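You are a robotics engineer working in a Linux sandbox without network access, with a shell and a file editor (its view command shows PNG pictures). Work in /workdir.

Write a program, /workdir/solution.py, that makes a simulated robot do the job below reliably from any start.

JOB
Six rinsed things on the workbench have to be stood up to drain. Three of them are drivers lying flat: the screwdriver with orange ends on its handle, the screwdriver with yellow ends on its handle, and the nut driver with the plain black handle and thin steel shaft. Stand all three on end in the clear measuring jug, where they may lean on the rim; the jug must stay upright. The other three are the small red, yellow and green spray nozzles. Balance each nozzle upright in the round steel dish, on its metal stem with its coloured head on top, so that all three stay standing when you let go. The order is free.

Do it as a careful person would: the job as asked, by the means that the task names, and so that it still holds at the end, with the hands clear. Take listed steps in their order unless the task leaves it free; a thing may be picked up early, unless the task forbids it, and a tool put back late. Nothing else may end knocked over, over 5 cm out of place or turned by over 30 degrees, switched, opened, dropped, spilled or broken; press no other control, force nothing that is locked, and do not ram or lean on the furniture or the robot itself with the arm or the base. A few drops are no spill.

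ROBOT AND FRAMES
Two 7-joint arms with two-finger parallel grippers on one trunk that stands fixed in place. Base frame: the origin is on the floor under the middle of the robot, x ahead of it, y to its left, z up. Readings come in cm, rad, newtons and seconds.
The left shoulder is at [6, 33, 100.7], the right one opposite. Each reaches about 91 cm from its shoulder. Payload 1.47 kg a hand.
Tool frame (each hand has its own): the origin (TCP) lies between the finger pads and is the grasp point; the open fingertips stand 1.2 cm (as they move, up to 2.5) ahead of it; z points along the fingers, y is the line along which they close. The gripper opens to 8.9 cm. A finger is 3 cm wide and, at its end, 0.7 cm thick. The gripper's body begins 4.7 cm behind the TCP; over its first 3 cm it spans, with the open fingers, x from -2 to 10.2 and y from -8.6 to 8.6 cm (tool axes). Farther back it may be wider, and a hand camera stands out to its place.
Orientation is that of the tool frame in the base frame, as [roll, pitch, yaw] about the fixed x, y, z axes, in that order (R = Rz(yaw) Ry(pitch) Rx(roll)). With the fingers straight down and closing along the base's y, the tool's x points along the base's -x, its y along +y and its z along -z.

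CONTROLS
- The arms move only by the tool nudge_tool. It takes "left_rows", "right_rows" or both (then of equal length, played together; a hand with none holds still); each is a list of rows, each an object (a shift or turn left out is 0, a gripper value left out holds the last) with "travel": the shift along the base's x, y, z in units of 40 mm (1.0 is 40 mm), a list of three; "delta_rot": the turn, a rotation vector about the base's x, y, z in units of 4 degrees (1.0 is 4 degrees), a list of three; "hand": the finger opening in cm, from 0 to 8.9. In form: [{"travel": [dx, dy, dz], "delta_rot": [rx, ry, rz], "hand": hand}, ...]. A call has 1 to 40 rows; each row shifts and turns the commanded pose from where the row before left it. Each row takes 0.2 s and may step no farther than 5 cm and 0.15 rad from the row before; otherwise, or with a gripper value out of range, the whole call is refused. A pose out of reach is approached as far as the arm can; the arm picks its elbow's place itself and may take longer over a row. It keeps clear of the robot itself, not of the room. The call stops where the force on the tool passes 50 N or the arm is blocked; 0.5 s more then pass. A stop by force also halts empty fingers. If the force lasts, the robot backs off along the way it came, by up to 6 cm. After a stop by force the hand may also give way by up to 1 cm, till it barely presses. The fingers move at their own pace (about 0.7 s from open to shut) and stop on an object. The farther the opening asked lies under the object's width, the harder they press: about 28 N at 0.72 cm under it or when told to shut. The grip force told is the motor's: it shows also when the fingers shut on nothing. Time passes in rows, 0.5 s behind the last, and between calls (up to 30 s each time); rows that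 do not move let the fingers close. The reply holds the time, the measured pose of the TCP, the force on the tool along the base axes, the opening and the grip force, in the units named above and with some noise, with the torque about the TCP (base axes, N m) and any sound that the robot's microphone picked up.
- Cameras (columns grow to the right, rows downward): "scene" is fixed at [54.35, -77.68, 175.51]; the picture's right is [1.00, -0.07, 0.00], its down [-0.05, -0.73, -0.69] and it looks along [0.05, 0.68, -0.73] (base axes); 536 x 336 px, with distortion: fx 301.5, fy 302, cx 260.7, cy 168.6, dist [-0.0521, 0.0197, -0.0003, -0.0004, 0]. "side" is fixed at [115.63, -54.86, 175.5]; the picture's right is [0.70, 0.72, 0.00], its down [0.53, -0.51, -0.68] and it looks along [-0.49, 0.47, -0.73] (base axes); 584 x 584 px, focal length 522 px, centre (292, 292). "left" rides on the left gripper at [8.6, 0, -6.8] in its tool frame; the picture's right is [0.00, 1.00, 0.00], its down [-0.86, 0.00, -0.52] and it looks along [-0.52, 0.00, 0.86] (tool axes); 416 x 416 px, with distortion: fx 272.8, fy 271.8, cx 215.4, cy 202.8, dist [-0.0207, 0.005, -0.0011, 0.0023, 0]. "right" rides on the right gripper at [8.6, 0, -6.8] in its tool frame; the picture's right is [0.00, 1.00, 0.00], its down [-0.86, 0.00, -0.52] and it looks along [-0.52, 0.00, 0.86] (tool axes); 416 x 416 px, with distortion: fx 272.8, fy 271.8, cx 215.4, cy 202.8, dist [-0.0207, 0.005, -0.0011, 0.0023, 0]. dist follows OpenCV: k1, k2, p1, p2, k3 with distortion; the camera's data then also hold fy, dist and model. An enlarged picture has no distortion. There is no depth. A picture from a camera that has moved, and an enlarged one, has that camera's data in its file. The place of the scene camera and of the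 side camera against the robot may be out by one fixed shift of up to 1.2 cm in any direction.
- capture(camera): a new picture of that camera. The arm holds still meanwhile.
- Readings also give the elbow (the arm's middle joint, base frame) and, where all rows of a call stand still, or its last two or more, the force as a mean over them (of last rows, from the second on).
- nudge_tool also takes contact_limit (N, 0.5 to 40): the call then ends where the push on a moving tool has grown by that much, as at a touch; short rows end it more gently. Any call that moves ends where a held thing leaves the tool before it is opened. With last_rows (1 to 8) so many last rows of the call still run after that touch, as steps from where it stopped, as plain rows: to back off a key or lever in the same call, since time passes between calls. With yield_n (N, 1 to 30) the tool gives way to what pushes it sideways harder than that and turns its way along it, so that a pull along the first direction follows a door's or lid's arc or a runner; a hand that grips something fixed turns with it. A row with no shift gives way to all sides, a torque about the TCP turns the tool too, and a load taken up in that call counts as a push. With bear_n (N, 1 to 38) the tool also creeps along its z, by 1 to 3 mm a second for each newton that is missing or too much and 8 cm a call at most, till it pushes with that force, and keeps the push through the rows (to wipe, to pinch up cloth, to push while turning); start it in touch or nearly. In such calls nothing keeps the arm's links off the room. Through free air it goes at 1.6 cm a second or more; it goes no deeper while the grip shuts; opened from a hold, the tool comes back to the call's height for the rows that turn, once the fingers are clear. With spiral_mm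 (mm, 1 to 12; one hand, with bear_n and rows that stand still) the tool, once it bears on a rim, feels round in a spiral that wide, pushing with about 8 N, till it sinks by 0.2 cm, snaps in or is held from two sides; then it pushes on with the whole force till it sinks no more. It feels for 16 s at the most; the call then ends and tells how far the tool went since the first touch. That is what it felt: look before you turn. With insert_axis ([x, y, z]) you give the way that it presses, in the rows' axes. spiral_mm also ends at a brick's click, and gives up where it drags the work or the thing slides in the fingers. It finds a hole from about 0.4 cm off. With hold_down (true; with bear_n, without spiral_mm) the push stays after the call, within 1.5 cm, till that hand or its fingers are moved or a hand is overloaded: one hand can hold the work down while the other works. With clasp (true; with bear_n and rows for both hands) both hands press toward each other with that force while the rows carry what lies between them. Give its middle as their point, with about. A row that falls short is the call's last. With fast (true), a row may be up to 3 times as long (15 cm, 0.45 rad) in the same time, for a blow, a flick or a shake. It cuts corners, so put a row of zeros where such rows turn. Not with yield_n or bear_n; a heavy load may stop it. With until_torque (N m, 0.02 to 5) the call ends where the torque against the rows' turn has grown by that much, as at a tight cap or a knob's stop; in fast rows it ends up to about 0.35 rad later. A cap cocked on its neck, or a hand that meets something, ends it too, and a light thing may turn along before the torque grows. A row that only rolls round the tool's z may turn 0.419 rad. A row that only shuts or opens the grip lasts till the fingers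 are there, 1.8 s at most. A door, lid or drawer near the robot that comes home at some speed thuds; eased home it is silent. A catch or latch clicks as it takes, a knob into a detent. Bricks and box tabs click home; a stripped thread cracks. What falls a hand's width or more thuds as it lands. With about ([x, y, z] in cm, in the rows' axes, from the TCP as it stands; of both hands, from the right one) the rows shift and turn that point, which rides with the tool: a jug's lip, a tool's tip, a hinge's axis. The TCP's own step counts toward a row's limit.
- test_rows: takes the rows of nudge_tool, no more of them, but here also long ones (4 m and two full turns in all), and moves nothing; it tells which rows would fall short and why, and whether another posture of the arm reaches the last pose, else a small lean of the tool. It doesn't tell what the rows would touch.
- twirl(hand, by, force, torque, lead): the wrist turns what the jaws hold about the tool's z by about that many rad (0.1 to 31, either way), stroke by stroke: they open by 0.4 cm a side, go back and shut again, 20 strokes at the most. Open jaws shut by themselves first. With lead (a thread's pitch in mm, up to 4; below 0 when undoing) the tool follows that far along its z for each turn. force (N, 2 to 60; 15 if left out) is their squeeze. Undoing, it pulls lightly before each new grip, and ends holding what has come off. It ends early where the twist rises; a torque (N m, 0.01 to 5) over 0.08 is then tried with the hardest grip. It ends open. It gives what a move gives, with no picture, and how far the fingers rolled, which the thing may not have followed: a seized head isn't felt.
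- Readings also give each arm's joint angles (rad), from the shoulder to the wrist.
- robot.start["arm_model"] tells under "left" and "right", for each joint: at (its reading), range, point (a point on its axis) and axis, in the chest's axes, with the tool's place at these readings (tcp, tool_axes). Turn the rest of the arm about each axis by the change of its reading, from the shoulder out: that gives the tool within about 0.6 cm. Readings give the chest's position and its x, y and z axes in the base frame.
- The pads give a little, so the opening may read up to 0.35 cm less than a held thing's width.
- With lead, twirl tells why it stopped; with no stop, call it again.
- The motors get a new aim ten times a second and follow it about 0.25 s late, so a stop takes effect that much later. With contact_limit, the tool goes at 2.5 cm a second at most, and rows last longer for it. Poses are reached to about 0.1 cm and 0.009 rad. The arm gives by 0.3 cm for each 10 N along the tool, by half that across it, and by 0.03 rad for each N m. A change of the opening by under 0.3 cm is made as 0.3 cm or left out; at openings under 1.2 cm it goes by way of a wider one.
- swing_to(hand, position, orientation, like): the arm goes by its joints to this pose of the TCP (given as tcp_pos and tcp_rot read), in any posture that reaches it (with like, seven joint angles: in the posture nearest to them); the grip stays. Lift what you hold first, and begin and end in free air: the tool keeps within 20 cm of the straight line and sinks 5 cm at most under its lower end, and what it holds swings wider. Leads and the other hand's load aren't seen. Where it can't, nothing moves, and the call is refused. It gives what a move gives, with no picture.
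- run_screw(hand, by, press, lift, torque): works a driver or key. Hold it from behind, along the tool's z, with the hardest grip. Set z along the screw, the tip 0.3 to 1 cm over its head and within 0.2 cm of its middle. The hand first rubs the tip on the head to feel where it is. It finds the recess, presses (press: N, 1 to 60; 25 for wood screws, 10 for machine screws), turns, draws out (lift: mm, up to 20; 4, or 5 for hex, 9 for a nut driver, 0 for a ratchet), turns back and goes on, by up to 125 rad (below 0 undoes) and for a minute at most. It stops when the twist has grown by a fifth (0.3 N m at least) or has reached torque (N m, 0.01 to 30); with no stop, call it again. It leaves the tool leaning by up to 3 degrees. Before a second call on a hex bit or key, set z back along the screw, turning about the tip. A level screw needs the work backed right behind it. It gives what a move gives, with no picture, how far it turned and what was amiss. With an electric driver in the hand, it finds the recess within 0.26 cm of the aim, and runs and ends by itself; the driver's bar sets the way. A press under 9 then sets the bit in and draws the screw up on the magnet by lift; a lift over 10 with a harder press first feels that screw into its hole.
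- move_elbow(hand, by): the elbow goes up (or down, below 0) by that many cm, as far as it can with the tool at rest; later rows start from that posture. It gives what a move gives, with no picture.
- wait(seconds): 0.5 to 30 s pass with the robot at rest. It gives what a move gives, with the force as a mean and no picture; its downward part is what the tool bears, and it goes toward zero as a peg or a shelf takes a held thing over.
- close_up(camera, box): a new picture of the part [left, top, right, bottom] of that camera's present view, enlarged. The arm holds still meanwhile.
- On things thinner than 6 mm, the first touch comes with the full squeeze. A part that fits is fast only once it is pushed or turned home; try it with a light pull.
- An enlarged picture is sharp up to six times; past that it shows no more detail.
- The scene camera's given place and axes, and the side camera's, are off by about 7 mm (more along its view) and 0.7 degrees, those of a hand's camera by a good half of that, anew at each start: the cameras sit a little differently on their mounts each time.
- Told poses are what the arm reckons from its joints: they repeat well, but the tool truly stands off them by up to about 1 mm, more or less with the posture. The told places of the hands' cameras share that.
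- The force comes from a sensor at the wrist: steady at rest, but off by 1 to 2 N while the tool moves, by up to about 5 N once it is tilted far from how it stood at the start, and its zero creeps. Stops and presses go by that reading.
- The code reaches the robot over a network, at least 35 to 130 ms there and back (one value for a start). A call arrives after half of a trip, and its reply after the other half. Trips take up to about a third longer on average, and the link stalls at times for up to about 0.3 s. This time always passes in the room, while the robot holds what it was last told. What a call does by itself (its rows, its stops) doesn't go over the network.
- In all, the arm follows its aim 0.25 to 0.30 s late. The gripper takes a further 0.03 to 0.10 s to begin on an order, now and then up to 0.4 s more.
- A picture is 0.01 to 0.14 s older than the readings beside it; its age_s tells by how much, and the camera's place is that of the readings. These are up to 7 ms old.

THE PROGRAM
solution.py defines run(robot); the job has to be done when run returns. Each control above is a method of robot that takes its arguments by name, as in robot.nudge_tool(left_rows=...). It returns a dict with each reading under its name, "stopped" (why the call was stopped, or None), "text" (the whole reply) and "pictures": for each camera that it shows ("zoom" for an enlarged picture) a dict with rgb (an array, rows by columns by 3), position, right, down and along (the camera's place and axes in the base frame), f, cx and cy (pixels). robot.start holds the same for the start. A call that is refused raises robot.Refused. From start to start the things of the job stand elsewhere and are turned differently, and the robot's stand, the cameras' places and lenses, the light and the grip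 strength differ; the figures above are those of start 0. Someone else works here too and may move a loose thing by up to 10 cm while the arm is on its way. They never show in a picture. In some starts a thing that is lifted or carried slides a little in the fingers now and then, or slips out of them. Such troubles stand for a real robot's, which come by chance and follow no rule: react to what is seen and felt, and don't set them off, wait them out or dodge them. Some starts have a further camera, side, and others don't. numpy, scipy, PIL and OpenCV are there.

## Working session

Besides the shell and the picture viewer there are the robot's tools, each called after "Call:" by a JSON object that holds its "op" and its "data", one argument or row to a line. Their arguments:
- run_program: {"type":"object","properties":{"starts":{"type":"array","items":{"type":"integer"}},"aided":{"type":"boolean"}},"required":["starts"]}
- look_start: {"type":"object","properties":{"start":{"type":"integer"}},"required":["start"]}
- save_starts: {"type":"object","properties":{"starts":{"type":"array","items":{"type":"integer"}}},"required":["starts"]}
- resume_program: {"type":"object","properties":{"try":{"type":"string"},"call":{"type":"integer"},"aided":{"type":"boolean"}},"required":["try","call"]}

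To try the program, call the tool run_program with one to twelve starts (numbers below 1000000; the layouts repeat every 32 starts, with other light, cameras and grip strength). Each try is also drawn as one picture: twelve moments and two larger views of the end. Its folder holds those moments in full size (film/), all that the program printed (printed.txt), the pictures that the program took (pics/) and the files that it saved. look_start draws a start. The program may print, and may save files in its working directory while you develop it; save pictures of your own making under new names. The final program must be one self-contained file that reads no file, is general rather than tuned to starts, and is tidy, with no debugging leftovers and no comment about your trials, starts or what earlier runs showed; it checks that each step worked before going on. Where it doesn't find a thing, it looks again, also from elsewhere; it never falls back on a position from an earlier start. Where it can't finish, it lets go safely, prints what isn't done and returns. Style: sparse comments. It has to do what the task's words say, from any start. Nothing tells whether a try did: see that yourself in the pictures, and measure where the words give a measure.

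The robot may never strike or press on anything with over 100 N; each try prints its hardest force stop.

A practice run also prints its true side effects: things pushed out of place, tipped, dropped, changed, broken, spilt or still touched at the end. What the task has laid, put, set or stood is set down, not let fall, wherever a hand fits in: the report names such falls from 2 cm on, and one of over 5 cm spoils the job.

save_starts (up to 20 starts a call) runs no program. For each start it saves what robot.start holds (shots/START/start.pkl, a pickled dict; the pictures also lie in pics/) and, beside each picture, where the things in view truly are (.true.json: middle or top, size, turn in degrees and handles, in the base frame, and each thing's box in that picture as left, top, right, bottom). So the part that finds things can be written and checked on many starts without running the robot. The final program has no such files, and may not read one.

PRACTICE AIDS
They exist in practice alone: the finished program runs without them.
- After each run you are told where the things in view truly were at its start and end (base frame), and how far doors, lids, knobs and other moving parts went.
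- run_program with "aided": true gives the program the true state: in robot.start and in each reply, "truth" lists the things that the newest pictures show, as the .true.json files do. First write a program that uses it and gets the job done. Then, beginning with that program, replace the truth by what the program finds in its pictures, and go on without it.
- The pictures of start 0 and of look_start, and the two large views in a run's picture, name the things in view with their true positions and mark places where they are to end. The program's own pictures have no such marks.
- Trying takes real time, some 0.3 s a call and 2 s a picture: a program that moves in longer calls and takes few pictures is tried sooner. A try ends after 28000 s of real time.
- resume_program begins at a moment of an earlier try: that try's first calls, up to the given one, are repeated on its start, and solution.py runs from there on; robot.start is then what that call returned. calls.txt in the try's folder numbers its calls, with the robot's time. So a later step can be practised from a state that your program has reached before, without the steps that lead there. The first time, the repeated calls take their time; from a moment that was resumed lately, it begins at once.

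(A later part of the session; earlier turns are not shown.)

```bash
cd /workdir/dev; cat job.py
```

```text
from survey import *
# ---
HARD, TRIES = 7.5, 9


class Job(Survey):
    """Stands the things up; source is where the load came from, spans where drivers and nozzles may be laid."""

    def __init__(self, robot):
        super().__init__(robot)
        self.doubted, self.source, self.spans = {}, None, None

    def goal(self, arm, name, held, avoid=()):
        if name in DRIVERS:
            return jug_goal(self.scene, arm, name, held, self.done.intersection(DRIVERS), avoid)
        return dish_goal(self.scene, arm, name, held, sorted(self.done.intersection(NOZZLES)))

    def plan(self, name, limit=np.inf):
        """The best (cost, arm, grip, where to take it, where to stand it), or None."""
        scene, thing = self.scene, self.scene.things[name]
        for arm in self.by_reach(thing[0]):
            plans = {}
            for grip, pick in reachable(scene, arm, standing_grips(scene, arm, name)):
                held = in_tool(thing, grip.p, grip.R)
                angle = round(np.degrees(np.arctan2(held[1][0], held[1][2])) / 4)
                if angle not in plans and pick.cost + 1 < min([limit, *(plan[0] for plan in plans.values())]):
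                    goal = self.goal(arm, name, held)
                    plans[angle] = pick.cost + goal.cost if goal else np.inf, arm, grip, pick, goal
            best = min(plans.values(), key=lambda plan: plan[0], default=None)
            if best and best[0] < limit:
                return best
        return None

    def insist(self, seen, name, place):
        """Raises Trouble if a thing isn't seen in its place, unless that place has been doubted and measured again."""
        if not seen and (name not in self.doubted or distance(self.doubted[name], place) > 0.6):
            self.doubted[name] = place
            raise Trouble(f'the {name} was not where it had been')

    def check_place(self, arm, name):
        """Looks whether the thing under the hand is still where it was measured; returns a small correction."""
        origin, axis = self.scene.things[name]
        view = arm.look()
        if name in DRIVERS:
            pose, quality = find_drivers(view, self.scene.bench, [name], np.r_[origin[:2], bearing(axis)])[name]
            shift = level(pose - origin)
            note('shift', shift, apart(pose[2], bearing(axis)), quality)  # dev
            seen = quality > 0.42 and abs(shift @ axis) < 1.6 and abs(np.cross(shift, axis)[2]) < 0.6
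            self.insist(seen, name, origin)
            return np.zeros(3)
        shifts = [level(view.eye + ray * (origin[2] - view.eye[2]) / ray[2] - origin)
                  for _, _, ray in self.heads(view, name)]
        shift = min(shifts, key=np.linalg.norm, default=10 * UP)
        note('shift', shift)  # dev
        seen = np.linalg.norm(shift) < 0.7
        self.insist(seen, name, origin)
        self.scene.things[name] = origin + seen * shift, axis
        return seen * shift

    def check_vessel(self, view, name):
        """Raises Trouble if the picture shows the jug or the dish in a new place."""
        known = getattr(self.scene, name)
        (best, quality), (_, fit) = (VESSELS[name][0](view, self.scene.bench, near) for near in (None, known))
        note(name, best, quality, fit)  # dev
        try:
            self.insist(quality < max(0.45, 1.4 * fit + 0.05) or not 1.3 < distance(best, known) < 13, name, known)
        except Trouble:
            self.move_vessel(name, best, True)
            raise

    def take(self, arm, name, pick, opening):
        tag('take', name, pick.p, pick.R[:, 2], 'q', pick.q)  # dev
        arm.grip(opening)
        self.go(arm, pick.q)
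        p = pick.p + self.check_place(arm, name)
        if not (arm.line(p + 3.5 * UP, pick.R, touch=4) and arm.line(p, pick.R, step=0.25, touch=4)):
            if arm.pose()[0][2] > p[2] + 0.5:
                raise Trouble('the fingers met something on the way down')
            arm.line(arm.pose()[0] + 0.2 * UP)
        arm.grip(0)
        arm.rest()
        arm.opening = float(arm.reading('grip_width'))
        self.done.discard(name)
        if not (2.3 if name in DRIVERS else 0.6) < arm.opening < 3.8:
            arm.grip(opening)
            raise Trouble('the grip missed')
        arm.load, arm.held = name, in_tool(self.scene.things.pop(name), *arm.pose())
        note('expect', dev_centre(name, arm.held), arm.held[1])  # dev
        self.source = pick._replace(p=arm.pose()[0])

    def carry(self, arm, goal, away):
        arm.carry(self.scene, goal.p + away, goal.R, goal.q, self.other(arm))

    def set_down(self, arm, goal, early, late):
        """Lowers the load till it touches; True if that is between early above and late below the goal."""
        if not arm.line(goal.p + goal.away * early / goal.away[2], goal.R, step=0.35, touch=2.5):
            return False
        arm.rest()
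        touched = not arm.line(goal.p - late * UP, goal.R, step=0.055, touch=1.6)
        arm.rest()
        note('touch', touched, arm.pose()[0] - goal.p)  # dev
        return touched

    def let_go(self, arm):
        name = arm.load
        self.scene.things[name] = in_base(arm.held, *arm.pose())
        self.hints[name] = self.scene.things[name][0]
        arm.grip(arm.opening + (1.3 if name in DRIVERS else 1.0))
        arm.rest()

    def lay_down(self, arm, goal):
        self.carry(arm, goal, 2 * UP)
        self.set_down(arm, goal, 1.2, 0.8)
        self.let_go(arm)
        arm.line(arm.pose()[0] + 7 * UP, step=1.0)

    def turn_round(self, name):
        """Puts a thing down anew, so that it is easier to take."""
        tag('turn', name)  # dev
        scene, thing = self.scene, self.scene.things[name]
        for planner, arm in itertools.product((standing_move, turning_move), self.by_reach(thing[0])):
            move = planner(scene, arm, name, self.spans[name in NOZZLES])
            if move:
                grip, pick, goal = move
                note('turn plan', planner.__name__, goal.p, goal.R[:, 2])  # dev
                self.park(self.other(arm))
                self.take(arm, name, pick, grip.opening)
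                self.lay_down(arm, goal)
                return True
        return False

    def make_room(self, name):
        """Moves a neighbour out of the way of a thing that cannot be taken."""
        scene = self.scene
        gaps = {other: spacing(scene.balls(name), scene.balls(other)) for other in scene.things
                if other != name and not (other in DRIVERS and other in self.done)}
        neighbours = [other for other in sorted(gaps, key=gaps.get) if gaps[other] < 3.5]
        return not self.plan(name) and any(self.turn_round(other) for other in neighbours)

    def see_held(self, arm, watcher, goal):
        """Brings the driver over the jug, measures how it sits in the fingers and checks the jug's place."""
        p, views, poses = goal.p + goal.away, [], []
        asides = [way * unit(np.cross(UP, p - watcher.pose()[0])) for way in (5, -5)]
        aside = min(asides, key=lambda aside: (arm.solve(p + 1.3 * aside, goal.R, goal.q) is None,
                                               abs(self.scene.bench.depth(p + aside) - SAFE_DEPTH)))
        self.carry(arm, goal, goal.away + aside * (arm.solve(p + aside, goal.R, goal.q) is not None))
        for point in (p + aside, p):
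            arm.line(point, goal.R, step=1.5)
            arm.rest()
            views.append(watcher.look())
            poses.append(arm.pose())
            dev_held(arm, poses[-1])  # dev
        held, quality = fit_held(views, poses, arm.load, arm.held)
        note('held', dev_centre(arm.load, held), held[1], 'was', arm.held[1], quality)  # dev
        if quality > 0.3:
            arm.held = held
        self.check_vessel(views[1], 'jug')

    def stand_driver(self, name, arm, grip, pick, goal):
        watcher, avoid = self.other(arm), []
        busy = np.concatenate([arm.body(q, arm.balls()) for q in np.linspace(pick.q, goal.q, 5)])
        watch = watch_goal(self.scene, watcher, np.r_[busy, carried(arm.balls(), goal.p, goal.R)], goal.R)
        self.park(watcher)
        arm.grip(grip.opening)
        self.go(arm, pick.q)
        if watch is not None:
            watcher.grip(OPEN)
            self.go(watcher, watch)
        self.take(arm, name, pick, grip.opening)
        if watch is None:
            self.carry(arm, goal, goal.away)
        else:
            self.check_vessel(watcher.look(), 'jug')
        for _ in range(3):
            tag('carry', name, goal.cost, goal.R[:, 2], goal.q)  # dev
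            if watch is not None:
                self.see_held(arm, watcher, goal)
            goal = self.goal(arm, name, arm.held, avoid)
            if goal is None:
                raise Trouble('it does not fit in as it is held')
            self.go(arm, goal.q)
            if self.set_down(arm, goal, 1.0, 1.8):
                break
            arm.line(goal.p + goal.away, goal.R, step=1.0)
            avoid.append(bearing(goal.away))
        else:
            raise Trouble('it did not reach the bottom of the jug')
        self.let_go(arm)
        self.done.add(name)
        p = arm.pose()[0] + UP
        arm.line(p - 2 * goal.R[:, 2], step=0.6)
        arm.line(p - 6 * goal.R[:, 2], step=1.0)
        arm.line(p - 8 * goal.R[:, 2] + 8 * UP)

    def stand_nozzle(self, name, arm, grip, pick, goal):
        self.park(self.other(arm))
        self.take(arm, name, pick, grip.opening)
        if abs(arm.opening - 2 * HEAD_RADIUS) > 0.3:
            raise Trouble('it sits askew in the fingers')
        tag('carry', name, goal.cost, goal.R[:, 2], goal.q)  # dev
        self.carry(arm, goal, 4 * UP)
        self.check_vessel(arm.look(), 'dish')
        if not self.set_down(arm, goal, 1.2, 0.8):
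            raise Trouble('it did not reach the bottom of the dish')
        self.let_go(arm)
        self.done.add(name)
        arm.line(arm.pose()[0] + 6 * UP, step=0.7)

    def stand(self, name):
        stood = set(self.done)
        self.inspect('jug' if name in DRIVERS else 'dish')
        if stood - self.done:
            raise Trouble('another thing has fallen over and goes first')
        if name not in self.done:
            self.locate(name)
        if name in self.done:
            return
        plan = self.plan(name, HARD)
        for _ in range(4):
            if plan or not (self.turn_round(name) or self.make_room(name)):
                break
            self.locate(name)
            plan = self.plan(name)
        plan = plan or self.plan(name)
        if plan is None:
            raise Trouble('there is no way to take it')
        (self.stand_driver if name in DRIVERS else self.stand_nozzle)(name, *plan[1:])

    def free_hand(self, arm):
        """Lifts the hand clear; what it holds goes back, or else down where it is."""
        top, (p, R) = self.scene.bench.top, arm.pose()
        with contextlib.suppress(Trouble):
            if arm.load and distance(p, self.source.p) + abs(p[2] - self.source.p[2]) < 0.5:
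                self.let_go(arm)
            if p[2] < top + 28:
                arm.line(p + (20 if arm.load in DRIVERS and R[2] @ arm.held[1] < -0.7 else 8) * UP, step=0.8)
            if arm.load:
                self.lay_down(arm, self.source)
        with contextlib.suppress(Trouble):
            if arm.load:
                arm.line(level(arm.pose()[0]) + top * UP, step=0.25, touch=2.5)
                self.let_go(arm)
                arm.line(arm.pose()[0] + 12 * UP, step=1.0)

    def attempt(self, step, name):
        """Runs a step on a thing; returns the trouble that ended it, if any, with the hands free again."""
        try:
            step(name)
        except Exception as trouble:
            print(f'{name}: {trouble}')
            note(__import__('traceback').format_exc()) if not isinstance(trouble, Trouble) else None  # dev
            note('TROUBLE', name, trouble)  # dev
            for arm in self.arms:
                self.free_hand(arm)
            return trouble
        return None

    def order(self, names):
        """The cheapest order in which to stand these drivers, after its cost."""
        things, options = self.scene.things, [(0, [])] * (not names)
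        for name in names:
            plan, lying = self.plan(name, HARD), things.pop(name)
            if plan:
                _, _, grip, _, goal = plan
                things[name] = in_base(in_tool(lying, grip.p, grip.R), goal.p, goal.R)
                self.done.add(name)
            cost, rest = self.order([other for other in names if other != name])
            options.append((cost + (plan[0] if plan else HARD + len(rest)), [name] + rest))
            things[name] = lying
            self.done.discard(name)
        return min(options)

    def span(self, vessel):
        """The stretch of the bench that a vessel and its things take up."""
        scene = self.scene
        points = [scene.balls(name)[:, :3] for name in VESSELS[vessel][2] if name in scene.things]
        across = np.vstack([*points, self.hints.get(vessel, np.zeros(3))]) @ scene.bench.across
        return across.min() - 2, across.max() - 2

    def work(self):
        self.prepare()
        self.spans = [self.span(vessel) for vessel in VESSELS]
        seen = [name for name in DRIVERS if name in self.scene.things and self.scene.jug is not None]
        tries = dict.fromkeys([*self.order(seen)[1], *DRIVERS, *NOZZLES], 0)
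        note('order', list(tries))  # dev

        def left():
            return [name for name in tries if name not in self.done and tries[name] < TRIES]

        while left():
            name = min(left(), key=lambda name: tries[name] // 3)
            tries[name] += 3 if isinstance(self.attempt(self.stand, name), Lost) else 1
            for vessel in () if left() else VESSELS:
                self.attempt(self.inspect, vessel)
        tag('final')  # dev
        for arm in self.arms:
            self.park(arm)


def run(robot):
    job = Job(robot)
    try:
        job.work()
    except Exception as trouble:
        print(f'Stopped: {trouble}')
        note(__import__('traceback').format_exc())  # dev
    finally:  # dev
        dump()  # dev
    undone = [name for name in (*DRIVERS, *NOZZLES) if name not in job.done]
    print('Not done: ' + ', '.join(undone) if undone else 'All six things stand.')
```

```bash
cd /workdir/dev; cat arm.py; cat kin.py
```

```text
from scene import *
# ---
OPEN, SAFE_DEPTH, BLOCKED = 8.9, 13, 100


class Trouble(Exception):
    """A step did not go as planned."""


class Lost(Trouble):
    """A thing was not found anywhere."""


class Refusal(Trouble):
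    """The robot refused a call and did not move."""


class Arm(Kin):
    """One arm; load names what it holds, and held is that thing's (origin, axis) in the tool frame."""

    def __init__(self, robot, name, readings):
        super().__init__(robot.start, name)
        self.robot, self.name, self.readings = robot, name, readings
        self.side = 1 if name == 'left' else -1
        self.mount, self.opening = np.zeros(4), float(self.reading('grip_width'))
        self.load = self.held = None
        self.home = self.solve(np.array([44.0, 37 * self.side, 126]), tilted(0, 45))

    def reading(self, key):
        return np.array(self.readings[f'{self.name}_{key}'], float)

    def pose(self):
        return self.reading('tcp_pos'), Rotation.from_euler('xyz', self.reading('tcp_rot')).as_matrix()

    def call(self, control, **arguments):
        try:
            reply = getattr(self.robot, control)(**arguments)
        except self.robot.Refused as refusal:
            raise Refusal(f'the robot refused: {refusal}') from None
        self.readings.update(reply)
        trace(self, control, arguments, reply)  # dev
        if self.load and self.reading('grip_width') < 0.35:
            self.load, self.opening = None, 0.0
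            raise Trouble('it slipped out of the fingers')
        return reply['stopped']

    def rest(self, seconds=0.5):
        self.call('wait', seconds=seconds)

    def look(self):
        self.rest()
        reply = self.robot.capture(camera=self.name)
        keep(self, reply['pictures'][self.name], reply)  # dev
        return View(reply['pictures'][self.name], self.mount)

    def grip(self, opening):
        self.load = None
        if abs(opening - self.opening) > 0.25:
            self.call('nudge_tool', **{f'{self.name}_rows': [{'hand': float(opening)}]})
            self.opening = float(self.reading('grip_width'))

    def rows(self, poses):
        return [{'travel': list((b - a) / 4), 'delta_rot': list(np.degrees(rotvec(B @ A.T)) / 4)}
                for (a, A), (b, B) in zip([self.pose(), *poses], poses)]

    def follow(self, poses, touch=None):
        """Takes the tool through the poses, a row for each; False if it was stopped."""
        rows, limit = self.rows(poses), {} if touch is None else {'contact_limit': touch}
        return not any(self.call('nudge_tool', **{f'{self.name}_rows': rows[done:done + 40]}, **limit)
                       for done in range(0, len(rows), 40))

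    def is_at(self, p, R):
        at, now = self.pose()
        return np.linalg.norm(at - p) < 0.7 and np.linalg.norm(rotvec(R @ now.T)) < 0.06

    def line(self, p, R=None, step=2.0, touch=None):
        """Moves the tool straight; True if it got there without a stop."""
        at, now = self.pose()
        R = now if R is None else R
        spin = rotvec(R @ now.T)
        count = int(max(np.linalg.norm(p - at) / step, np.linalg.norm(spin) / 0.08)) + 1
        shares = np.arange(1, count + 1) / count
        poses = [(at + share * (p - at), cv2.Rodrigues(share * spin)[0] @ now) for share in shares]
        return self.follow(poses, touch) and self.is_at(p, R)

    def postures(self, goal):
        """Joint angles to plan from as (cost, angles): the present ones, and others that give the same pose."""
        actual, pose = self.reading('joint angles'), self.pose()
        others = [q for q in (self.solve(*pose), self.solve(*pose, goal)) if q is not None]
        return [(0, actual)] + [(2, q) for q in others if np.abs(q - actual).max() > 1.0]

    def reaches(self, poses):
        with contextlib.suppress(self.robot.Refused):
            return 'fall short' not in self.robot.test_rows(**{f'{self.name}_rows': self.rows(poses)})['text']
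        return False

    def can_swing(self, way):
        """The arm picks its own posture, so a way that is planned from another one has to be tested."""
        postures = np.concatenate([np.linspace(a, b, 14)[1:] for a, b in zip(way, way[1:])])
        return (np.abs(self.reading('joint angles') - way[0]).max() < 1.0
                or self.reaches([self.forward(q)[:2] for q in postures]))

    def swing(self, start, goal):
        """Takes the tool along the path that a straight move of the joints would give."""
        poses = [self.forward(q)[:2] for q in np.linspace(start, goal, 21)]
        pace = max(max(np.linalg.norm(b - a) / 4.3, np.linalg.norm(rotvec(B @ A.T)) / 0.135)
                   for (a, A), (b, B) in zip(poses, poses[1:]))
        shares = np.linspace(0, 1, int(20 * pace * (1.8 if self.load else 1)) + 3)[1:]
        shares = shares ** 2 * (3 - 2 * shares) if self.load else shares
        if not self.follow([self.forward(start + share * (goal - start))[:2] for share in shares]):
            raise Trouble('the arm was stopped on its way')
        note('   off', np.abs(self.reading('joint angles') - goal).max(), goal)  # dev
        note('   SHORT', self.reading('joint angles'), goal) if not self.is_at(*poses[-1]) else None  # dev

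    def balls(self):
        hand = hand_balls(self.opening)
        return np.r_[hand, thing_balls(self.load, *self.held)] if self.load else hand

    def body(self, q, balls):
        """Those tool-frame balls, and more along the forearm, in the base frame."""
        p, R, points, _ = self.forward(q)
        return np.r_[carried(balls, p, R), np.c_[np.linspace(points[3], points[4], 5), np.full(5, 5.2)]]

    def room(self, scene, start, goal, other):
        """The fingers' places, and the clearance from the scene and the other arm, on a straight move of the joints."""
        balls, count = self.balls(), int(np.abs(goal - start).max() / 0.06) + 2
        bodies = np.array([self.body(q, balls) for q in np.linspace(start, goal, count)])
        obstacle = other.body(other.reading('joint angles'), other.balls())
        return bodies[:, 0, :3], np.minimum(scene.gap(bodies), spacing(bodies, obstacle) - 3)

    def route(self, scene, start, goal, other):
        """The clearest of a few routes as (cost, postures); it keeps a load low and over the bench."""
        bench = scene.bench
        least = min(1.0, self.room(scene, start, goal, other)[1][[0, -1]].min() - 0.3)

        def rate(a, b):
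            fingers, room = self.room(scene, a, b, other)
            cost = 0.3 + np.abs(b - a).max() + np.sum(ramp(room, 5, -5) ** 2) + BLOCKED * (room.min() < least)
            risk = 0.2 * ramp(bench.depth(fingers), 7, -3) + 0.05 * ramp(fingers[:, 2] - bench.top, 10, 60)
            return cost + risk.sum() * bool(self.load)

        def beside(q):
            p, R = self.forward(q)[:2]
            inward = np.clip(12 - bench.depth(p), -6, 6 * bool(self.load)) * bench.inward
            shifts = [rise * UP + pull * inward for rise in (6, 13, 22) for pull in (0, 1)]
            shifts += [rise * UP + inward + way * bench.across for rise in (2, 12) for way in (13, -13)]
            options = [self.solve(p + shift, R, q) for shift in shifts]
            return [option for option in options if option is not None]

        best = rate(start, goal), [start, goal]
        if best[0] > 0.8 + np.abs(goal - start).max():
            outs = [(0, [start])] + [(rate(start, q), [start, q]) for q in beside(start) + [self.home]]
            ins = [(0, [goal])] + [(rate(q, goal), [q, goal]) for q in beside(goal)]
            for (first, out), (last, into) in itertools.product(outs, ins):
                if first + last + np.abs(into[0] - out[-1]).max() < best[0]:
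                    best = min(best, (first + last + rate(out[-1], into[0]), out + into), key=lambda route: route[0])
        return best

    def settle(self, scene, q, other):
        """Takes up the planned posture if the arm has left it and there is room; True if the tool is in place."""
        now, (p, R) = self.reading('joint angles'), self.forward(q)[:2]
        if np.abs(now - q).max() > 2.0:  # dev
            note('   OTHER', now, q, self.room(scene, now, q, other)[1].min())  # dev
        if (np.abs(now - q).max() > 2.0 or not self.is_at(p, R)) and self.room(scene, now, q, other)[1].min() > 2.5:
            with contextlib.suppress(Refusal):
                self.call('swing_to', hand=self.name, position=list(p), like=list(q),
                          orientation=list(Rotation.from_matrix(R).as_euler('xyz')))
        return self.is_at(p, R)

    def travel(self, scene, goal, other):
        """Takes the tool to the pose of these joint angles, planning anew when the arm leaves its route."""
        for _ in range(3):
            least, way = BLOCKED, []
            for extra, start in self.postures(goal):
                cost, route = self.route(scene, start, goal, other) if extra < least else (BLOCKED, [])
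                note('route', extra, len(route) - 1, round(cost, 1))  # dev
                if cost + extra < least and self.can_swing(route):
                    least, way = cost + extra, route
            while way:
                self.swing(*way[:2])
                way = way[1:]
                there = self.settle(scene, way[0], other)
                if there and len(way) == 1:
                    return
                if not (there and self.can_swing(way)):
                    note('   REPLAN', self.reading('joint angles'), way[0])  # dev
                    break
        raise Trouble('there is no clear way')

    def low_paths(self, scene, p, R, start, goal):
        """Paths (points, turns, pace) to (p, R) with the load as low as there is room, farthest from the edge first."""
        bench, balls, (at, now) = scene.bench, self.balls(), self.pose()
        middle, shares = thing_balls(self.load, *self.held)[:, :3].mean(0), np.linspace(0, 1, 25)
        line = level(np.linspace(at + now @ middle, p + R @ middle, len(shares)))
        inward = np.outer((SAFE_DEPTH - bench.depth(line)) * ramp(np.abs(shares - 0.5), 0.5, 0.3), bench.inward)
        heights, paths = bench.top + np.arange(2, 48, 1.25), []
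        for pull, stretch in itertools.product((0, 0.5, 1), ((0, 1), (0.1, 0.6), (0.4, 0.9))):
            turns = np.array([self.forward(start + share * (goal - start))[1] for share in ramp(shares, *stretch)])
            points = level(line + pull * inward - turns @ middle)
            gaps = scene.gap(carried(balls, points[:, None] + np.outer(heights, UP), turns[:, None]))
            blocked = gaps < min(1.5, gaps[[0, -1], -1].min() - 0.1)
            if blocked[:, -1].any():
                continue
            needed = maximum_filter1d(np.max(blocked * heights, 1) + 2, 3)
            needed = np.r_[at[2], np.maximum(needed, heights[0]), p[2]]
            points = np.r_[[at], points, [p]]
            points[:, 2] = np.minimum(np.maximum.accumulate(needed), np.maximum.accumulate(needed[::-1])[::-1])
            turns = Rotation.from_matrix(np.r_[[now], turns, [R]])
            steps = np.maximum(np.linalg.norm(np.diff(points, axis=0), axis=1) / 2.2,
                               (turns[1:] * turns[:-1].inv()).magnitude() / 0.08)
            load = (points + turns.apply(middle))[1:]
            depth, bounce = bench.depth(load), 1.5 + 0.45 * (load[:, 2] - bench.top)
            risk = steps @ (np.exp(-depth / bounce) + np.exp((depth - 2 * SAFE_DEPTH) / bounce) + 0.02)
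            paths.append((risk, points, turns, np.cumsum(np.r_[0, steps + 1e-3])))
        return [path[1:] for path in sorted(paths, key=lambda path: path[0])]

    def can_follow(self, scene, q, poses, other):
        """Whether the arm reaches all the poses in turn from posture q, clear of the scene and of the other arm."""
        obstacle = other.body(other.reading('joint angles'), other.balls())
        for p, R in poses:
            before, q = q, self.solve(p, R, q)
            if q is None or np.abs(q - before).max() > 0.9:
                return False
            if scene.gap(self.body(q, np.empty((0, 4)))) < 2 or spacing(self.body(q, self.balls()), obstacle) < 4:
                return False
        return self.reaches(poses)

    def carry(self, scene, p, R, goal, other):
        """Takes the load to the pose (p, R), which lies near the joint angles of goal."""
        paths = ((q, *path) for _, q in self.postures(goal) for path in self.low_paths(scene, p, R, q, goal))
        for q, points, turns, pace in paths:
            if self.can_follow(scene, q, list(zip(points, turns.as_matrix()))[1:], other):
                shares = np.linspace(0, 1, int(pace[-1]) + 4)[1:]
                times = pace[-1] * shares ** 2 * (3 - 2 * shares)
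                path = np.array([np.interp(times, pace, part) for part in points.T]).T
                note('low path', len(path), 'top', points[:, 2].max(), 'depth', scene.bench.depth(points[12]))  # dev
                if not self.follow(list(zip(path, Slerp(pace, turns)(times.clip(0, pace[-1])).as_matrix()))):
                    raise Trouble('the arm was stopped on its way')
                break
        if not self.is_at(p, R):
            note('HIGH PATH')  # dev
            at = self.pose()[0]
            self.line(at + np.clip(scene.bench.top + 12 - at[2], 0, 8) * UP, step=1.0)
            self.travel(scene, goal, other)
            self.line(p, R, step=1.0)
import collections
import contextlib
import itertools

import cv2
import numpy as np
from scipy.ndimage import maximum_filter1d
from scipy.spatial.distance import cdist
from scipy.spatial.transform import Rotation, Slerp

UP = np.array([0.0, 0.0, 1.0])


def unit(v):
    return v / np.linalg.norm(v, axis=-1, keepdims=True)


def turn(axis, degrees):
    return cv2.Rodrigues(np.asarray(axis, float) * np.radians(degrees))[0]


def rotvec(R):
    return Rotation.from_matrix(R).as_rotvec()


def heading(degrees):
    angle = np.radians(degrees)
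    return np.stack([np.cos(angle), np.sin(angle), np.zeros_like(angle)], -1)


def sloping(yaw, slope):
    slope = np.radians(slope)[..., None]
    return np.cos(slope) * heading(yaw) - np.sin(slope) * UP


def bearing(v):
    return np.degrees(np.arctan2(v[1], v[0]))


def apart(a, b):
    return np.abs((a - b + 180) % 360 - 180)


def level(v):
    return v * [1, 1, 0]


def distance(a, b):
    """How far apart two places are, seen from above."""
    return np.linalg.norm(a[:2] - b[:2])


def align(a, b):
    """The shortest turn that takes direction a to direction b."""
    axis = np.cross(a, b)
    size = np.linalg.norm(axis)
    return turn(axis / size, np.degrees(np.arctan2(size, a @ b))) if size > 1e-6 else np.eye(3)


def tilted(azimuth, tilt):
    """Fingers down, tilted toward azimuth, with the camera on that side."""
    return turn(UP, azimuth) @ turn([0, -1, 0], tilt) @ np.diag([1.0, -1.0, -1.0])


def strain(q):
    """How awkward a posture is: the wrist twisted far or straight, the elbow swung out."""
    twist = np.interp(abs(q[6]), [2.6, 3.0], [0, 1]) + np.interp(abs(q[4]), [1.7, 2.6], [0, 1.5])
    return twist + np.interp(q[5], [0.0, 0.35], [1, 0]) + abs(q[2])


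class Kin:
    def __init__(self, start, name):
        model = start['arm_model'][name]
        chest, axes = np.array(start['chest position']), np.array(start['chest axes'])
        self.at = np.array(model['at'])
        self.low, self.high = np.array(model['range']).T
        self.points = chest + np.array(model['point']) @ axes
        self.axes = unit(np.array(model['axis']) @ axes)
        self.tcp = chest + np.array(model['tcp']) @ axes
        self.tool = Rotation.from_matrix((np.array(model['tool_axes']) @ axes).T).as_matrix()
        self.shoulder = self.points[0]

    def forward(self, q):
        R, t = np.eye(3), np.zeros(3)
        points, axes = np.empty((7, 3)), np.empty((7, 3))
        for i in range(7):
            points[i], axes[i] = R @ self.points[i] + t, R @ self.axes[i]
            step = cv2.Rodrigues(axes[i] * (q[i] - self.at[i]))[0]
            R, t = step @ R, step @ (t - points[i]) + points[i]
        return R @ self.tcp + t, R @ self.tool, points, axes

    def solve(self, p, R, near=None):
        """Elbow-up joint angles for a tool pose, or None when it is out of comfortable reach."""
        wrist = p - 24.7 * R[:, 2] - self.shoulder
        if np.linalg.norm(wrist) > 72:
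            return None
        rest = np.array([np.radians(bearing(wrist)) * np.sign(self.axes[0, 2]), 0.2, 0, 1.5, 0, 0.8, 0])
        weight = 0.01 * np.array([1.5, 0.1, 1.5, 0.1, 1.0, 0.1, 0.1])
        if near is not None:
            return self.descend(p, R, near, near, weight)
        roll = rotvec(self.forward(rest)[1].T @ R)[2] * np.sign(self.axes[6] @ self.tool[:, 2])
        rolls = [roll] if abs(roll) < 2.2 else [-2.6, 2.6]
        found = [self.descend(p, R, np.r_[rest[:6], r], rest, weight) for r in rolls]
        return min((q for q in found if q is not None), default=None,
                   key=lambda q: np.linalg.norm(weight * (q - rest)))

    def descend(self, p, R, q, rest, weight):
        low, high = self.low + 0.2, self.high - 0.2
        low[3], high[3], low[6], high[6] = 0.65, 2.6, low[6] - 0.08, high[6] + 0.08
        for _ in range(60):
            at, now, points, axes = self.forward(q)
            miss = np.r_[(p - at) / 20, rotvec(R @ now.T)]
            over = np.clip(q, low, high) - q
            J = np.vstack([np.cross(axes, at - points).T / 20, axes.T])
            step = np.linalg.solve(J.T @ J + np.diag(weight ** 2 + (over != 0) * 0.1 + 2e-4),
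                                   J.T @ miss + weight ** 2 * (rest - q) + 0.1 * over)
            q = q + step * min(1.0, 0.4 / (np.abs(step).max() + 1e-9))
            if np.abs(step).max() < 2e-3:
                break
        inside = np.all(np.abs(np.clip(q, low, high) - q) < 0.05)
        return q if inside and np.linalg.norm(miss) < 0.01 else None
```

```bash
cd /workdir/dev; cat survey.py; cat offline.py; cat devlog.py
```

```text
from plan import *
# ---
FIRST_GUESS_TOP = 86.0
SURE = {'orange screwdriver': 0.6, 'yellow screwdriver': 0.6, 'nut driver': 0.85, 'jug': 0.6, 'dish': 0.5}
VESSELS = {'jug': (find_jug, JUG_HEIGHT, DRIVERS), 'dish': (find_dish, DISH_FLOOR, NOZZLES)}
EVERYTHING = (*VESSELS, *DRIVERS, *NOZZLES)
NEAR_SWEEP = [(11, across) for across in (0, 25, 50, -25, -50)], 46
WIDE_SWEEP = [(16, across) for across in (12, 37, 62, 80, -12, -37, -62, -80)], 36


def crossing(sights):
    """The point nearest to several (eye, ray) sights, and how far they miss it."""
    across = [np.eye(3) - np.outer(ray, ray) for _, ray in sights]
    point = np.linalg.solve(sum(across), sum(a @ eye for a, (eye, _) in zip(across, sights)))
    return point, max(np.linalg.norm(a @ (point - eye)) for a, (eye, _) in zip(across, sights))


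class Survey:
    """Finds things with the hand cameras; hints holds where each was last seen, done what has been stood up."""

    def __init__(self, robot):
        readings = dict(robot.start)
        self.arms = [Arm(robot, name, readings) for name in ('left', 'right')]
        self.scene, self.hints, self.done = None, {}, set()

    def other(self, arm):
        return self.arms[arm is self.arms[0]]

    def by_reach(self, point):
        return sorted(self.arms, key=lambda arm: distance(point, arm.shoulder))

    def go(self, arm, q):
        if np.abs(arm.reading('joint angles') - q).max() > 0.01:
            arm.travel(self.scene, q, self.other(arm))

    def park(self, arm):
        if not arm.is_at(*arm.forward(arm.home)[:2]):
            self.go(arm, arm.home)

    def look_around(self, arm, enough):
        """Takes pictures from above the robot's own place till enough(pictures) gives something."""
        views, found = [], None
        postures = [arm.solve(np.array([x, y * arm.side, 128.0]), tilted(azimuth * arm.side, tilt))
                    for x, y, azimuth, tilt in ((30, 24, -30, 35), (20, 50, 70, 45), (25, 35, 0, 20))]
        for q in (arm.home, *postures):
            if found is None:
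                arm.swing(arm.reading('joint angles'), q)
                views.append(arm.look())
                found = enough(views)
        if len(views) > 1:
            arm.swing(arm.reading('joint angles'), arm.home)
        return found

    def find_bench(self):
        views = []
        for arm in self.arms:
            arm.grip(OPEN)
            mount = self.look_around(arm, lambda seen: fit_mount(seen[-1]))
            arm.mount = arm.mount if mount is None else mount
            note('mount', mount)  # dev
            views.append(arm.look())
        bench = fit_edge(views, FIRST_GUESS_TOP)
        for arm in self.arms:
            bench = bench or self.look_around(arm, lambda seen: fit_edge(seen, FIRST_GUESS_TOP))
        if bench is None:
            raise Trouble('the bench was not found')
        return bench, views

    def prepare(self):
        tag('prepare')  # dev
        bench, first = self.find_bench()
        scene = self.scene = Scene(bench)
        views = self.sweep(*NEAR_SWEEP)
        fits = [fit_top(a, b, bench, 4) for a, b in itertools.combinations(views, 2)
                if a.mount is b.mount and 12 < distance(a.eye, b.eye) < 36]
        # Things that lie on the top can only make it seem higher.
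        tops = [top for top, quality in filter(None, fits) if quality > 0.23]
        note('top', min(tops, default=0), fits)  # dev
        if tops:
            scene.bench = fit_edge(first + views, min(tops)) or bench
        self.record(views)
        # A standing nozzle, seen from two sides, tells the top's height more exactly than the grain does.
        for name in NOZZLES:
            heads = self.sight_heads(self.hints[name], NOZZLES)[0] if name in self.hints else {}
            tops = [head[2] - HEAD_HEIGHT for head in heads.values()]
            tops = [top for top in tops if -1.1 < top - scene.bench.top < 1.3]
            if tops:
                scene.bench = fit_edge(first + views, np.median(tops) + 0.1) or scene.bench
                break
        note('bench', scene.bench.top, scene.bench.front, bearing(scene.bench.inward))  # dev
        self.record(views)

    def look_down(self, point, height, aside=0.0, arms=None):
        """A picture of the point from that far above it, or from as near to there as an arm gets."""
        bench = self.scene.bench
        for back, arm in itertools.product(range(0, 25, 4), arms or self.by_reach(point)):
            out = unit(level(point - arm.shoulder))
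            eye = point + height * UP + aside * bench.across - back * out
            for azimuth in (bearing(bench.inward), bearing(out)):
                R = tilted(azimuth, 20 + np.degrees(np.arctan2((point - eye) @ heading(azimuth), height)))
                q = arm.solve(eye - R @ LENS, R)
                if q is not None and self.scene.gap(arm.body(q, hand_balls(OPEN))) > 1.5:
                    self.park(self.other(arm))
                    self.go(arm, q)
                    arm.grip(OPEN)
                    return arm.look()
        return None

    def sweep(self, stations, height):
        points = [self.scene.bench.point(*station) for station in stations]
        views = [self.look_down(point, height, arms=self.by_reach(point)[:1]) for point in points]
        return [view for view in views if view is not None]

    def sight_vessel(self, view, name):
        """The vessel's pose and its score; one that still fits where it was counts for more."""
        find, known = VESSELS[name][0], getattr(self.scene, name)
        pose, quality = find(view, self.scene.bench)
        if known is not None and view.sees(self.hints.get(name, view.eye)):
            same, fit = find(view, self.scene.bench, known)
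            if fit > 0.75 * quality:
                return same, 1.5 * fit
        return pose, quality

    def record(self, views, names=EVERYTHING, sought=None):
        """Enters the sought thing, and what is new or has moved, into the scene; returns what is surely seen."""
        scene, bench, best = self.scene, self.scene.bench, {}
        names = [name for name in names if name not in self.done]
        for view in views:
            found = find_drivers(view, bench, [name for name in names if name in DRIVERS])
            found.update({name: self.sight_vessel(view, name) for name in VESSELS if name in names})
            for name, (pose, quality) in found.items():
                if pose is not None and quality > best.get(name, (None, 0))[1]:
                    best[name] = pose, quality
        note('saw', {name[:3]: (pose.round(1).tolist(), round(float(q), 2)) for name, (pose, q) in best.items()})  # dev
        sure = {name for name, (_, quality) in best.items() if quality > SURE[name]}
        for name, (pose, quality) in best.items():
            place = np.r_[pose[:2], bench.top + (VESSELS[name][1] if name in VESSELS else AXIS_HEIGHT)]
            if name in sure and name in DRIVERS:
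                scene.things[name] = place, heading(pose[2])
            elif name in sure:
                self.move_vessel(name, pose, name == sought)
            if name in sure or quality > 0.75 * SURE[name] and name not in self.hints:
                self.hints[name] = place
        for name in NOZZLES:
            heads = [head for view in views if name in names for head in self.heads(view, name)]
            if heads:
                place = min(heads, key=lambda head: head[0])[1]
                if name not in scene.things or distance(place, scene.things[name][0]) > 1.5:
                    self.hints[name] = place
                    scene.things[name] = place, -UP
                    note('saw', name, place, len(heads))  # dev
        return sure

    def move_vessel(self, name, pose, exact):
        """Enters the place of the jug or the dish; what stands in it goes along."""
        scene, before = self.scene, getattr(self.scene, name)
        moved = before is not None and distance(pose, before) > 1.0
        if exact or moved or before is None:
            setattr(scene, name, pose)
        for thing in self.done.intersection(VESSELS[name][2]) if moved else ():
            self.hints[thing] = scene.things[thing][0] + np.r_[pose[:2] - before[:2], 0]
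            scene.things[thing] = self.hints[thing], scene.things[thing][1]

    def heads(self, view, name):
        """The places of blobs that could be this nozzle, as (doubt, place, ray)."""
        scene, heads = self.scene, []
        for ray, implied in find_heads(view, name):
            place = view.eye + ray * (scene.bench.top + HEAD_HEIGHT - view.eye[2]) / min(ray[2], -0.1)
            if scene.ground(place + ray * DISH_FLOOR / ray[2]) > scene.bench.top:
                place = place + ray * DISH_FLOOR / ray[2]
            size = implied / np.linalg.norm(place - view.eye)
            if name == 'yellow nozzle' and 'yellow screwdriver' in scene.things:
                handle = scene.balls('yellow screwdriver')[:7, :3]
                if np.linalg.norm(np.cross(handle - view.eye, ray), axis=1).min() < 1.8:
                    continue
            if 0.7 < size < 1.7 and -2 < scene.bench.depth(place) < PARTS_DEPTH + 1.5:
                doubt = abs(size - 0.95) + 0.3 * (1 + ray[2]) + ramp(scene.bench.depth(place), 23, 26)
                heads.append((doubt, place, ray))
        return heads

    def nearby(self, point):
        return [name for name in EVERYTHING if name not in self.hints or distance(self.hints[name], point) < 32]

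    def locate(self, name):
        """Measures a thing from above, searching the bench if it isn't where it was last seen."""
        tag('locate', name)  # dev
        for sweep in (None, NEAR_SWEEP, WIDE_SWEEP):
            if sweep:
                self.hints.pop(name, None)
                self.scene.things.pop(name, None)
                self.record(self.sweep(*sweep))
            for _ in range(3):
                if name not in self.hints:
                    break
                hint = self.hints[name]
                if name in self.measure_nozzles(hint, [name]) if name in NOZZLES else self.measure(name, hint):
                    return
                if distance(self.hints[name], hint) < 1:
                    break
        raise Lost(f'the {name} was not found')

    def measure(self, name, hint):
        view = self.look_down(hint, 30 if name == 'jug' else 37)
        seen = view is not None and name in self.record([view], self.nearby(hint), name)
        if not seen or distance(self.hints[name], hint) > 5:
            return False
        if name == 'jug':
            self.count_standing(view)
        return True

    def count_standing(self, view):
        """Enters which drivers stand in the jug."""
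        scene = self.scene
        for name in DRIVERS:
            stand, quality = find_standing(view, scene.bench, scene.jug, name)
            known, butt = scene.things.get(name), DRIVERS[name][0]
            expected = name in self.done and distance(stand[0] - butt * stand[1], known[0] - butt * known[1]) < 2
            note('stands', name, dev_centre(name, stand), quality, expected)  # dev
            if quality > (0.55 if expected else 0.7):
                self.done.add(name)
                scene.things[name] = known if expected else stand
                self.hints[name] = scene.things[name][0]
            else:
                self.done.discard(name)

    def sight_heads(self, point, names):
        """The heads of nozzles near the point, measured from two sides, and the two pictures."""
        scene, arm, heads = self.scene, self.by_reach(point)[0], {}
        views = [self.look_down(point, 26, aside * arm.side, [arm]) for aside in (-7, 7)]
        if None in views:
            return heads, views
        self.record(views[1:], [name for name in self.nearby(point) if name not in DRIVERS])
        for name in names:
            options = []
            for first, second in itertools.product(*(self.heads(view, name) for view in views)):
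                head, miss = crossing([(views[0].eye, first[2]), (views[1].eye, second[2])])
                note('head', name, head, miss)  # dev
                if miss < 0.3 and 0.1 < head[2] - scene.ground(head) < 3.8 and distance(head, point) < 9:
                    options.append((first[0] + second[0], head))
            if options:
                heads[name] = min(options, key=lambda option: option[0])[1]
        return heads, views

    def measure_nozzles(self, point, names):
        """Enters the nozzles near the point into the scene; returns the names of those it could measure."""
        scene, (heads, views) = self.scene, self.sight_heads(point, names)
        self.done.difference_update(names)
        for name, head in heads.items():
            ground = scene.ground(head)
            height = min(HEAD_HEIGHT, LYING_HEIGHT, UPTURNED_HEIGHT, key=lambda height: abs(head[2] - ground - height))
            axis = UP * np.sign(LYING_HEIGHT - height)
            if height == LYING_HEIGHT:
                yaw, slope = find_stem(views, name, head)
                note('stem', yaw, slope)  # dev
                axis = sloping(yaw, LYING_SLOPE * (slope > (3 if ground > scene.bench.top else 10)))
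            self.hints[name] = np.r_[head[:2], ground + height]
            scene.things[name] = self.hints[name], axis
            note('nozzle', name, head[2] - ground, axis)  # dev
            if height == HEAD_HEIGHT and ground > scene.bench.top:
                self.done.add(name)
        return list(heads)

    def inspect(self, vessel):
        """Measures the jug or the dish, and what stands in it."""
        self.locate(vessel)
        if vessel == 'dish' and self.done.intersection(NOZZLES):
            tag('inspect dish')  # dev
            self.measure_nozzles(self.hints['dish'] + HEAD_HEIGHT * UP, self.done.intersection(NOZZLES))
import sys,pickle,json,glob,time,builtins
from job import *
import job,arm,survey,plan
np.set_printoptions(precision=2, suppress=True, linewidth=170)
for m in (job,arm,survey,plan):
    m.note=lambda *a:None; m.tag=lambda *a:None
NAMES={'cross screwdriver':'orange screwdriver','flat screwdriver':'yellow screwdriver','nut driver':'nut driver'}
class Fake:
    def __init__(s,start): s.start=start
def load(s):
    d=pickle.load(open(f'/workdir/shots/{s}/start.pkl','rb'))
    T={}
    for f in glob.glob(f'/workdir/shots/{s}/pics/*.true.json'):
        for t in json.load(open(f)) if isinstance(json.load(open(f)),list) else json.load(open(f))['things']: T[(t['name'],tuple(t['centre']))]=t
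    J=Job(Fake(d)); 
    facing=-45 if s==2 else 0
    inward=heading(facing)
    nz=iter(NOZZLES); things={}
    for t in T.values():
        c=np.array(t['centre'])
        if t['name'] in NAMES:
            n=NAMES[t['name']]; ax=heading(t['yaw']); things[n]=(np.r_[c[:2],87.55]-ax*(DRIVERS[n][1]-DRIVERS[n][0])/2,ax)
        elif 'nozzle' in t['name']: things[next(nz)]=(np.r_[c[:2],88.52],-UP)
        elif 'jug' in t['name']: jug=np.r_[c[:2]-1.45*heading(t['yaw'])[:2],t['yaw']]
        else: dish=c[:2]
    fronts={}
    for ss,dd in FR.items(): pass
    J.scene=Scene(Bench(86,facing,FR.get(s,58))); J.scene.jug=jug; J.scene.dish=dish; J.scene.things=things
    J.hints={'jug':np.r_[jug[:2],100.5],'dish':np.r_[dish,87.4]}
    return J
FR={0:63,1:53,4:53,8:53,9:53,11:63,14:53,15:53,19:53,21:53,26:63,29:53}
if __name__=='__main__':
  for s in map(int,sys.argv[1:]) if sys.argv[1:] else range(32):
    J=load(s); t0=time.time(); sc=J.scene
    c,left=J.order(list(DRIVERS))
    print('==',s,'%.0fs'%(time.time()-t0),end='')
    for name in left:
        pl=J.plan(name,HARD)
        if pl is None: print('  ',name[:3],'NO PLAN',end=''); sc.things.pop(name); continue
        c,a,g,pk,goal=pl
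        held=in_tool(sc.things[name],g.p,g.R)
        w=J.other(a)
        busy=np.concatenate([a.body(q,a.balls()) for q in np.linspace(pk.q,goal.q,5)])
        q=watch_goal(sc,w,np.r_[busy,carried(a.balls(),goal.p,goal.R)],goal.R)
        eye=None if q is None else (lambda p,R:p+R@LENS)(*w.forward(q)[:2])
        sc.things[name]=in_base(held,goal.p,goal.R); J.done.add(name)
        print('  ',name[:3],a.name[0],'%.1f p%.0f r%.0f o%.1f'%(pk.cost,np.degrees(np.arcsin(held[1][2])),np.degrees(np.arcsin(g.R[2,1])),g.opening),'| %.1f l%.0f J%s'%(goal.cost,bearing(goal.away),goal.q[4:].round(1)),'NOWATCH' if q is None else '',end='')
    out=[]
    for name in NOZZLES:
        pl=J.plan(name)
        if pl is None: out.append('NO PLAN'); continue
        c,a,g,pk,goal=pl
        sc.things[name]=in_base(in_tool(sc.things[name],g.p,g.R),goal.p,goal.R); J.done.add(name)
        out.append('%s %.1f %.1f'%(a.name[0],pk.cost,goal.cost))
    print(' N',*out,'%.0fs'%(time.time()-t0),flush=True)
import pickle
np.set_printoptions(precision=2, suppress=True, linewidth=200)
DEV = dict(t=0, n=0, seen={}, pics=[], tag='')
def note(*a):
    open('log.txt', 'a').write('%6.1f #%d ' % (DEV['t'], DEV['n']) + ' '.join(str(round(x, 2) if isinstance(x, float) else x) for x in a) + '\n')
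DEVNAME = {'orange screwdriver': 'cross screwdriver', 'yellow screwdriver': 'flat screwdriver', 'nut driver': 'nut driver'}
def truth_log(arm, reply):
    DEV.setdefault('arms', {})[arm.name] = arm
    for t in reply.get('truth') or []:
        if not any(w in t['name'] for w in ('driver', 'jug', 'dish', 'nozzle')): continue
        c = np.array(t['centre'])
        if any(a.load and t['name'] == DEVNAME.get(a.load, 'spray nozzle') and np.linalg.norm(c - a.pose()[0]) < (12 if a.load in DRIVERS else 4) for a in DEV['arms'].values()):
            a = [a for a in DEV['arms'].values() if a.load][0]; p, R = a.pose()
            note('   HELD', t['name'], R.T @ (c - p), 'tilt', t['tilt']); continue
        key = (t['name'], tuple(c))
        if key not in DEV['seen']:
            DEV['seen'][key] = 1; note('   TRUE', t['name'], c, t['yaw'], t['tilt'])
def trace(arm, control, arguments, reply):
    DEV['t'] = reply['time']; DEV['n'] += 1
    if control != 'wait' or arm.load:
        note(' ', arm.name[0], control[:5], arm.reading('tcp_pos'), 'w', arm.reading('grip_width'), 'g', arm.reading('gripper_force'), 'F', arm.reading('contact_force'), 'T', np.round(100 * arm.reading('torque'), 1), reply['stopped'] or '', [l for l in reply['text'].split('\n') if 'sound' in l or 'heard' in l] or '')
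    if control == 'swing_to' and np.abs(arm.reading('joint angles') - arguments['like']).max() > 0.15:
        note('   POSTURE', arm.reading('joint angles'), 'like', np.array(arguments['like']))
    truth_log(arm, reply)
def keep(arm, picture, reply):
    DEV['n'] += 1
    DEV['pics'].append(dict(n=DEV['n'], tag=DEV['tag'], hand=arm.name, pic=picture, mount=arm.mount, pose=arm.pose(), w=arm.opening, truth=reply.get('truth')))
    truth_log(arm, reply)
def tag(*a):
    DEV['tag'] = ' '.join(map(str, a)); note('==', *a)
def dump():
    pickle.dump(DEV['pics'], open('views.pkl', 'wb'))
def dev_centre(name, held):
    return held[0] + held[1] * ((DRIVERS[name][1] - DRIVERS[name][0]) / 2 if name in DRIVERS else 0.97)
def dev_held(arm, pose):
    DEV['pics'][-1].update(holder=pose, held=arm.held, load=arm.load)
```

```bash
cd /workdir; ls runs | tail -5; ls runs/025*; D=$(ls -d runs/025*/*160* 2>/dev/null); echo $D; sed -n 1,60p dev/find.py
```

```text
025_start161
025_start162
025_start163
025_start164
025_start165
runs/025_start154:
calls.txt
film
film.png
log.txt
pics
printed.txt
solution.py
views.pkl

runs/025_start155:
calls.txt
film
film.png
log.txt
pics
printed.txt
solution.py
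views.pkl

runs/025_start156:
calls.txt
film
film.png
log.txt
pics
printed.txt
solution.py
views.pkl

runs/025_start157:
calls.txt
film
film.png
log.txt
pics
printed.txt
solution.py
views.pkl

runs/025_start158:
calls.txt
film
film.png
log.txt
pics
printed.txt
solution.py
views.pkl

runs/025_start159:
calls.txt
film
film.png
log.txt
pics
printed.txt
solution.py
views.pkl

runs/025_start160:
calls.txt
film
film.png
log.txt
pics
printed.txt
solution.py
views.pkl

runs/025_start161:
calls.txt
film
film.png
log.txt
pics
printed.txt
solution.py
views.pkl

runs/025_start162:
calls.txt
film
film.png
log.txt
pics
printed.txt
solution.py
views.pkl

runs/025_start163:
calls.txt
film
film.png
log.txt
pics
printed.txt
solution.py
views.pkl

runs/025_start164:
calls.txt
film
film.png
log.txt
pics
printed.txt
solution.py
views.pkl

runs/025_start165:
calls.txt
film
film.png
log.txt
pics
printed.txt
solution.py
views.pkl

from view import *
# ---
# The washer, and on the left its loose parts, stand this far behind the bench's front edge.
WASHER_DEPTH, PARTS_DEPTH, PARTS_HEIGHT = 29.0, 25.0, 3.5


class Bench:
    """The top's height and its front edge: inward is the edge's normal, front its distance."""

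    def __init__(self, top, facing, front):
        self.top, self.front = top, front
        self.inward, self.across = heading(facing), heading(facing + 90)

    def depth(self, points):
        return points @ self.inward - self.front

    def point(self, depth, across, height=0.0):
        return (np.multiply.outer(self.front + np.asarray(depth), self.inward)
                + np.multiply.outer(across, self.across) + (self.top + height) * UP)


def fit_edge(views, top):
    """The line nearest the robot where the bright floor meets the dark top."""
    along = np.arange(-70, 70.1, 3.5)[:, None]

    def step(lines, gaps):
        inward, total = heading(lines[:, :1]), 0
        points = inward * lines[:, 1, None, None] + heading(lines[:, :1] + 90) * along + top * UP
        for view in views:
            ratios = [view.at(view.grey, points - gap * inward) / (view.at(view.grey, points + gap * inward) + 5)
                      for gap in gaps]
            total += (ramp(np.min(ratios, 0), 1.1, 2.6) * view.sees(points)).sum(1)
        return total

    lines = np.stack(np.meshgrid(np.arange(-90, 90.1, 1.5), np.arange(25, 90.1, 1.0)), -1).reshape(-1, 2)
    line = ranked(lambda c: step(c, (1.5, 4.0)), lines)[0]
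    line, support = climb(lambda c: step(c, (0.3, 1.0)), line, [2.5, 2.5], 21, 3)
    return Bench(top, *line) if support > 5 else None


def fit_top(first, second, bench, reach):
    """The height at which the top's grain matches in two views."""
    depth, across = np.meshgrid(np.arange(-1, 23, 0.15), np.arange(-90, 90, 0.15), indexing='ij')
    plane = bench.point(depth, across)
    plane = plane[:, (first.sees(plane) & second.sees(plane)).mean(0) > 0.5]
    if plane.shape[1] < 60:
        return None

    def grain(view, rise):
        flat = np.log(view.at(view.grey, plane + rise * UP) + 5)
        fine = blur(flat, 1.0) - blur(flat, 4.0)
        return fine / np.sqrt(blur(fine * fine, 6.0) + 1e-5) * (blur(flat, 4.0) < np.log(2.2 * view.dark + 5))

    def match(rises):
        return np.array([np.mean(grain(first, rise) * grain(second, rise)) for rise in rises[:, 0]])

    rise, quality = climb(match, [0.0], [reach], int(8 * reach) + 1, 3)
    return bench.top + rise[0], quality
```

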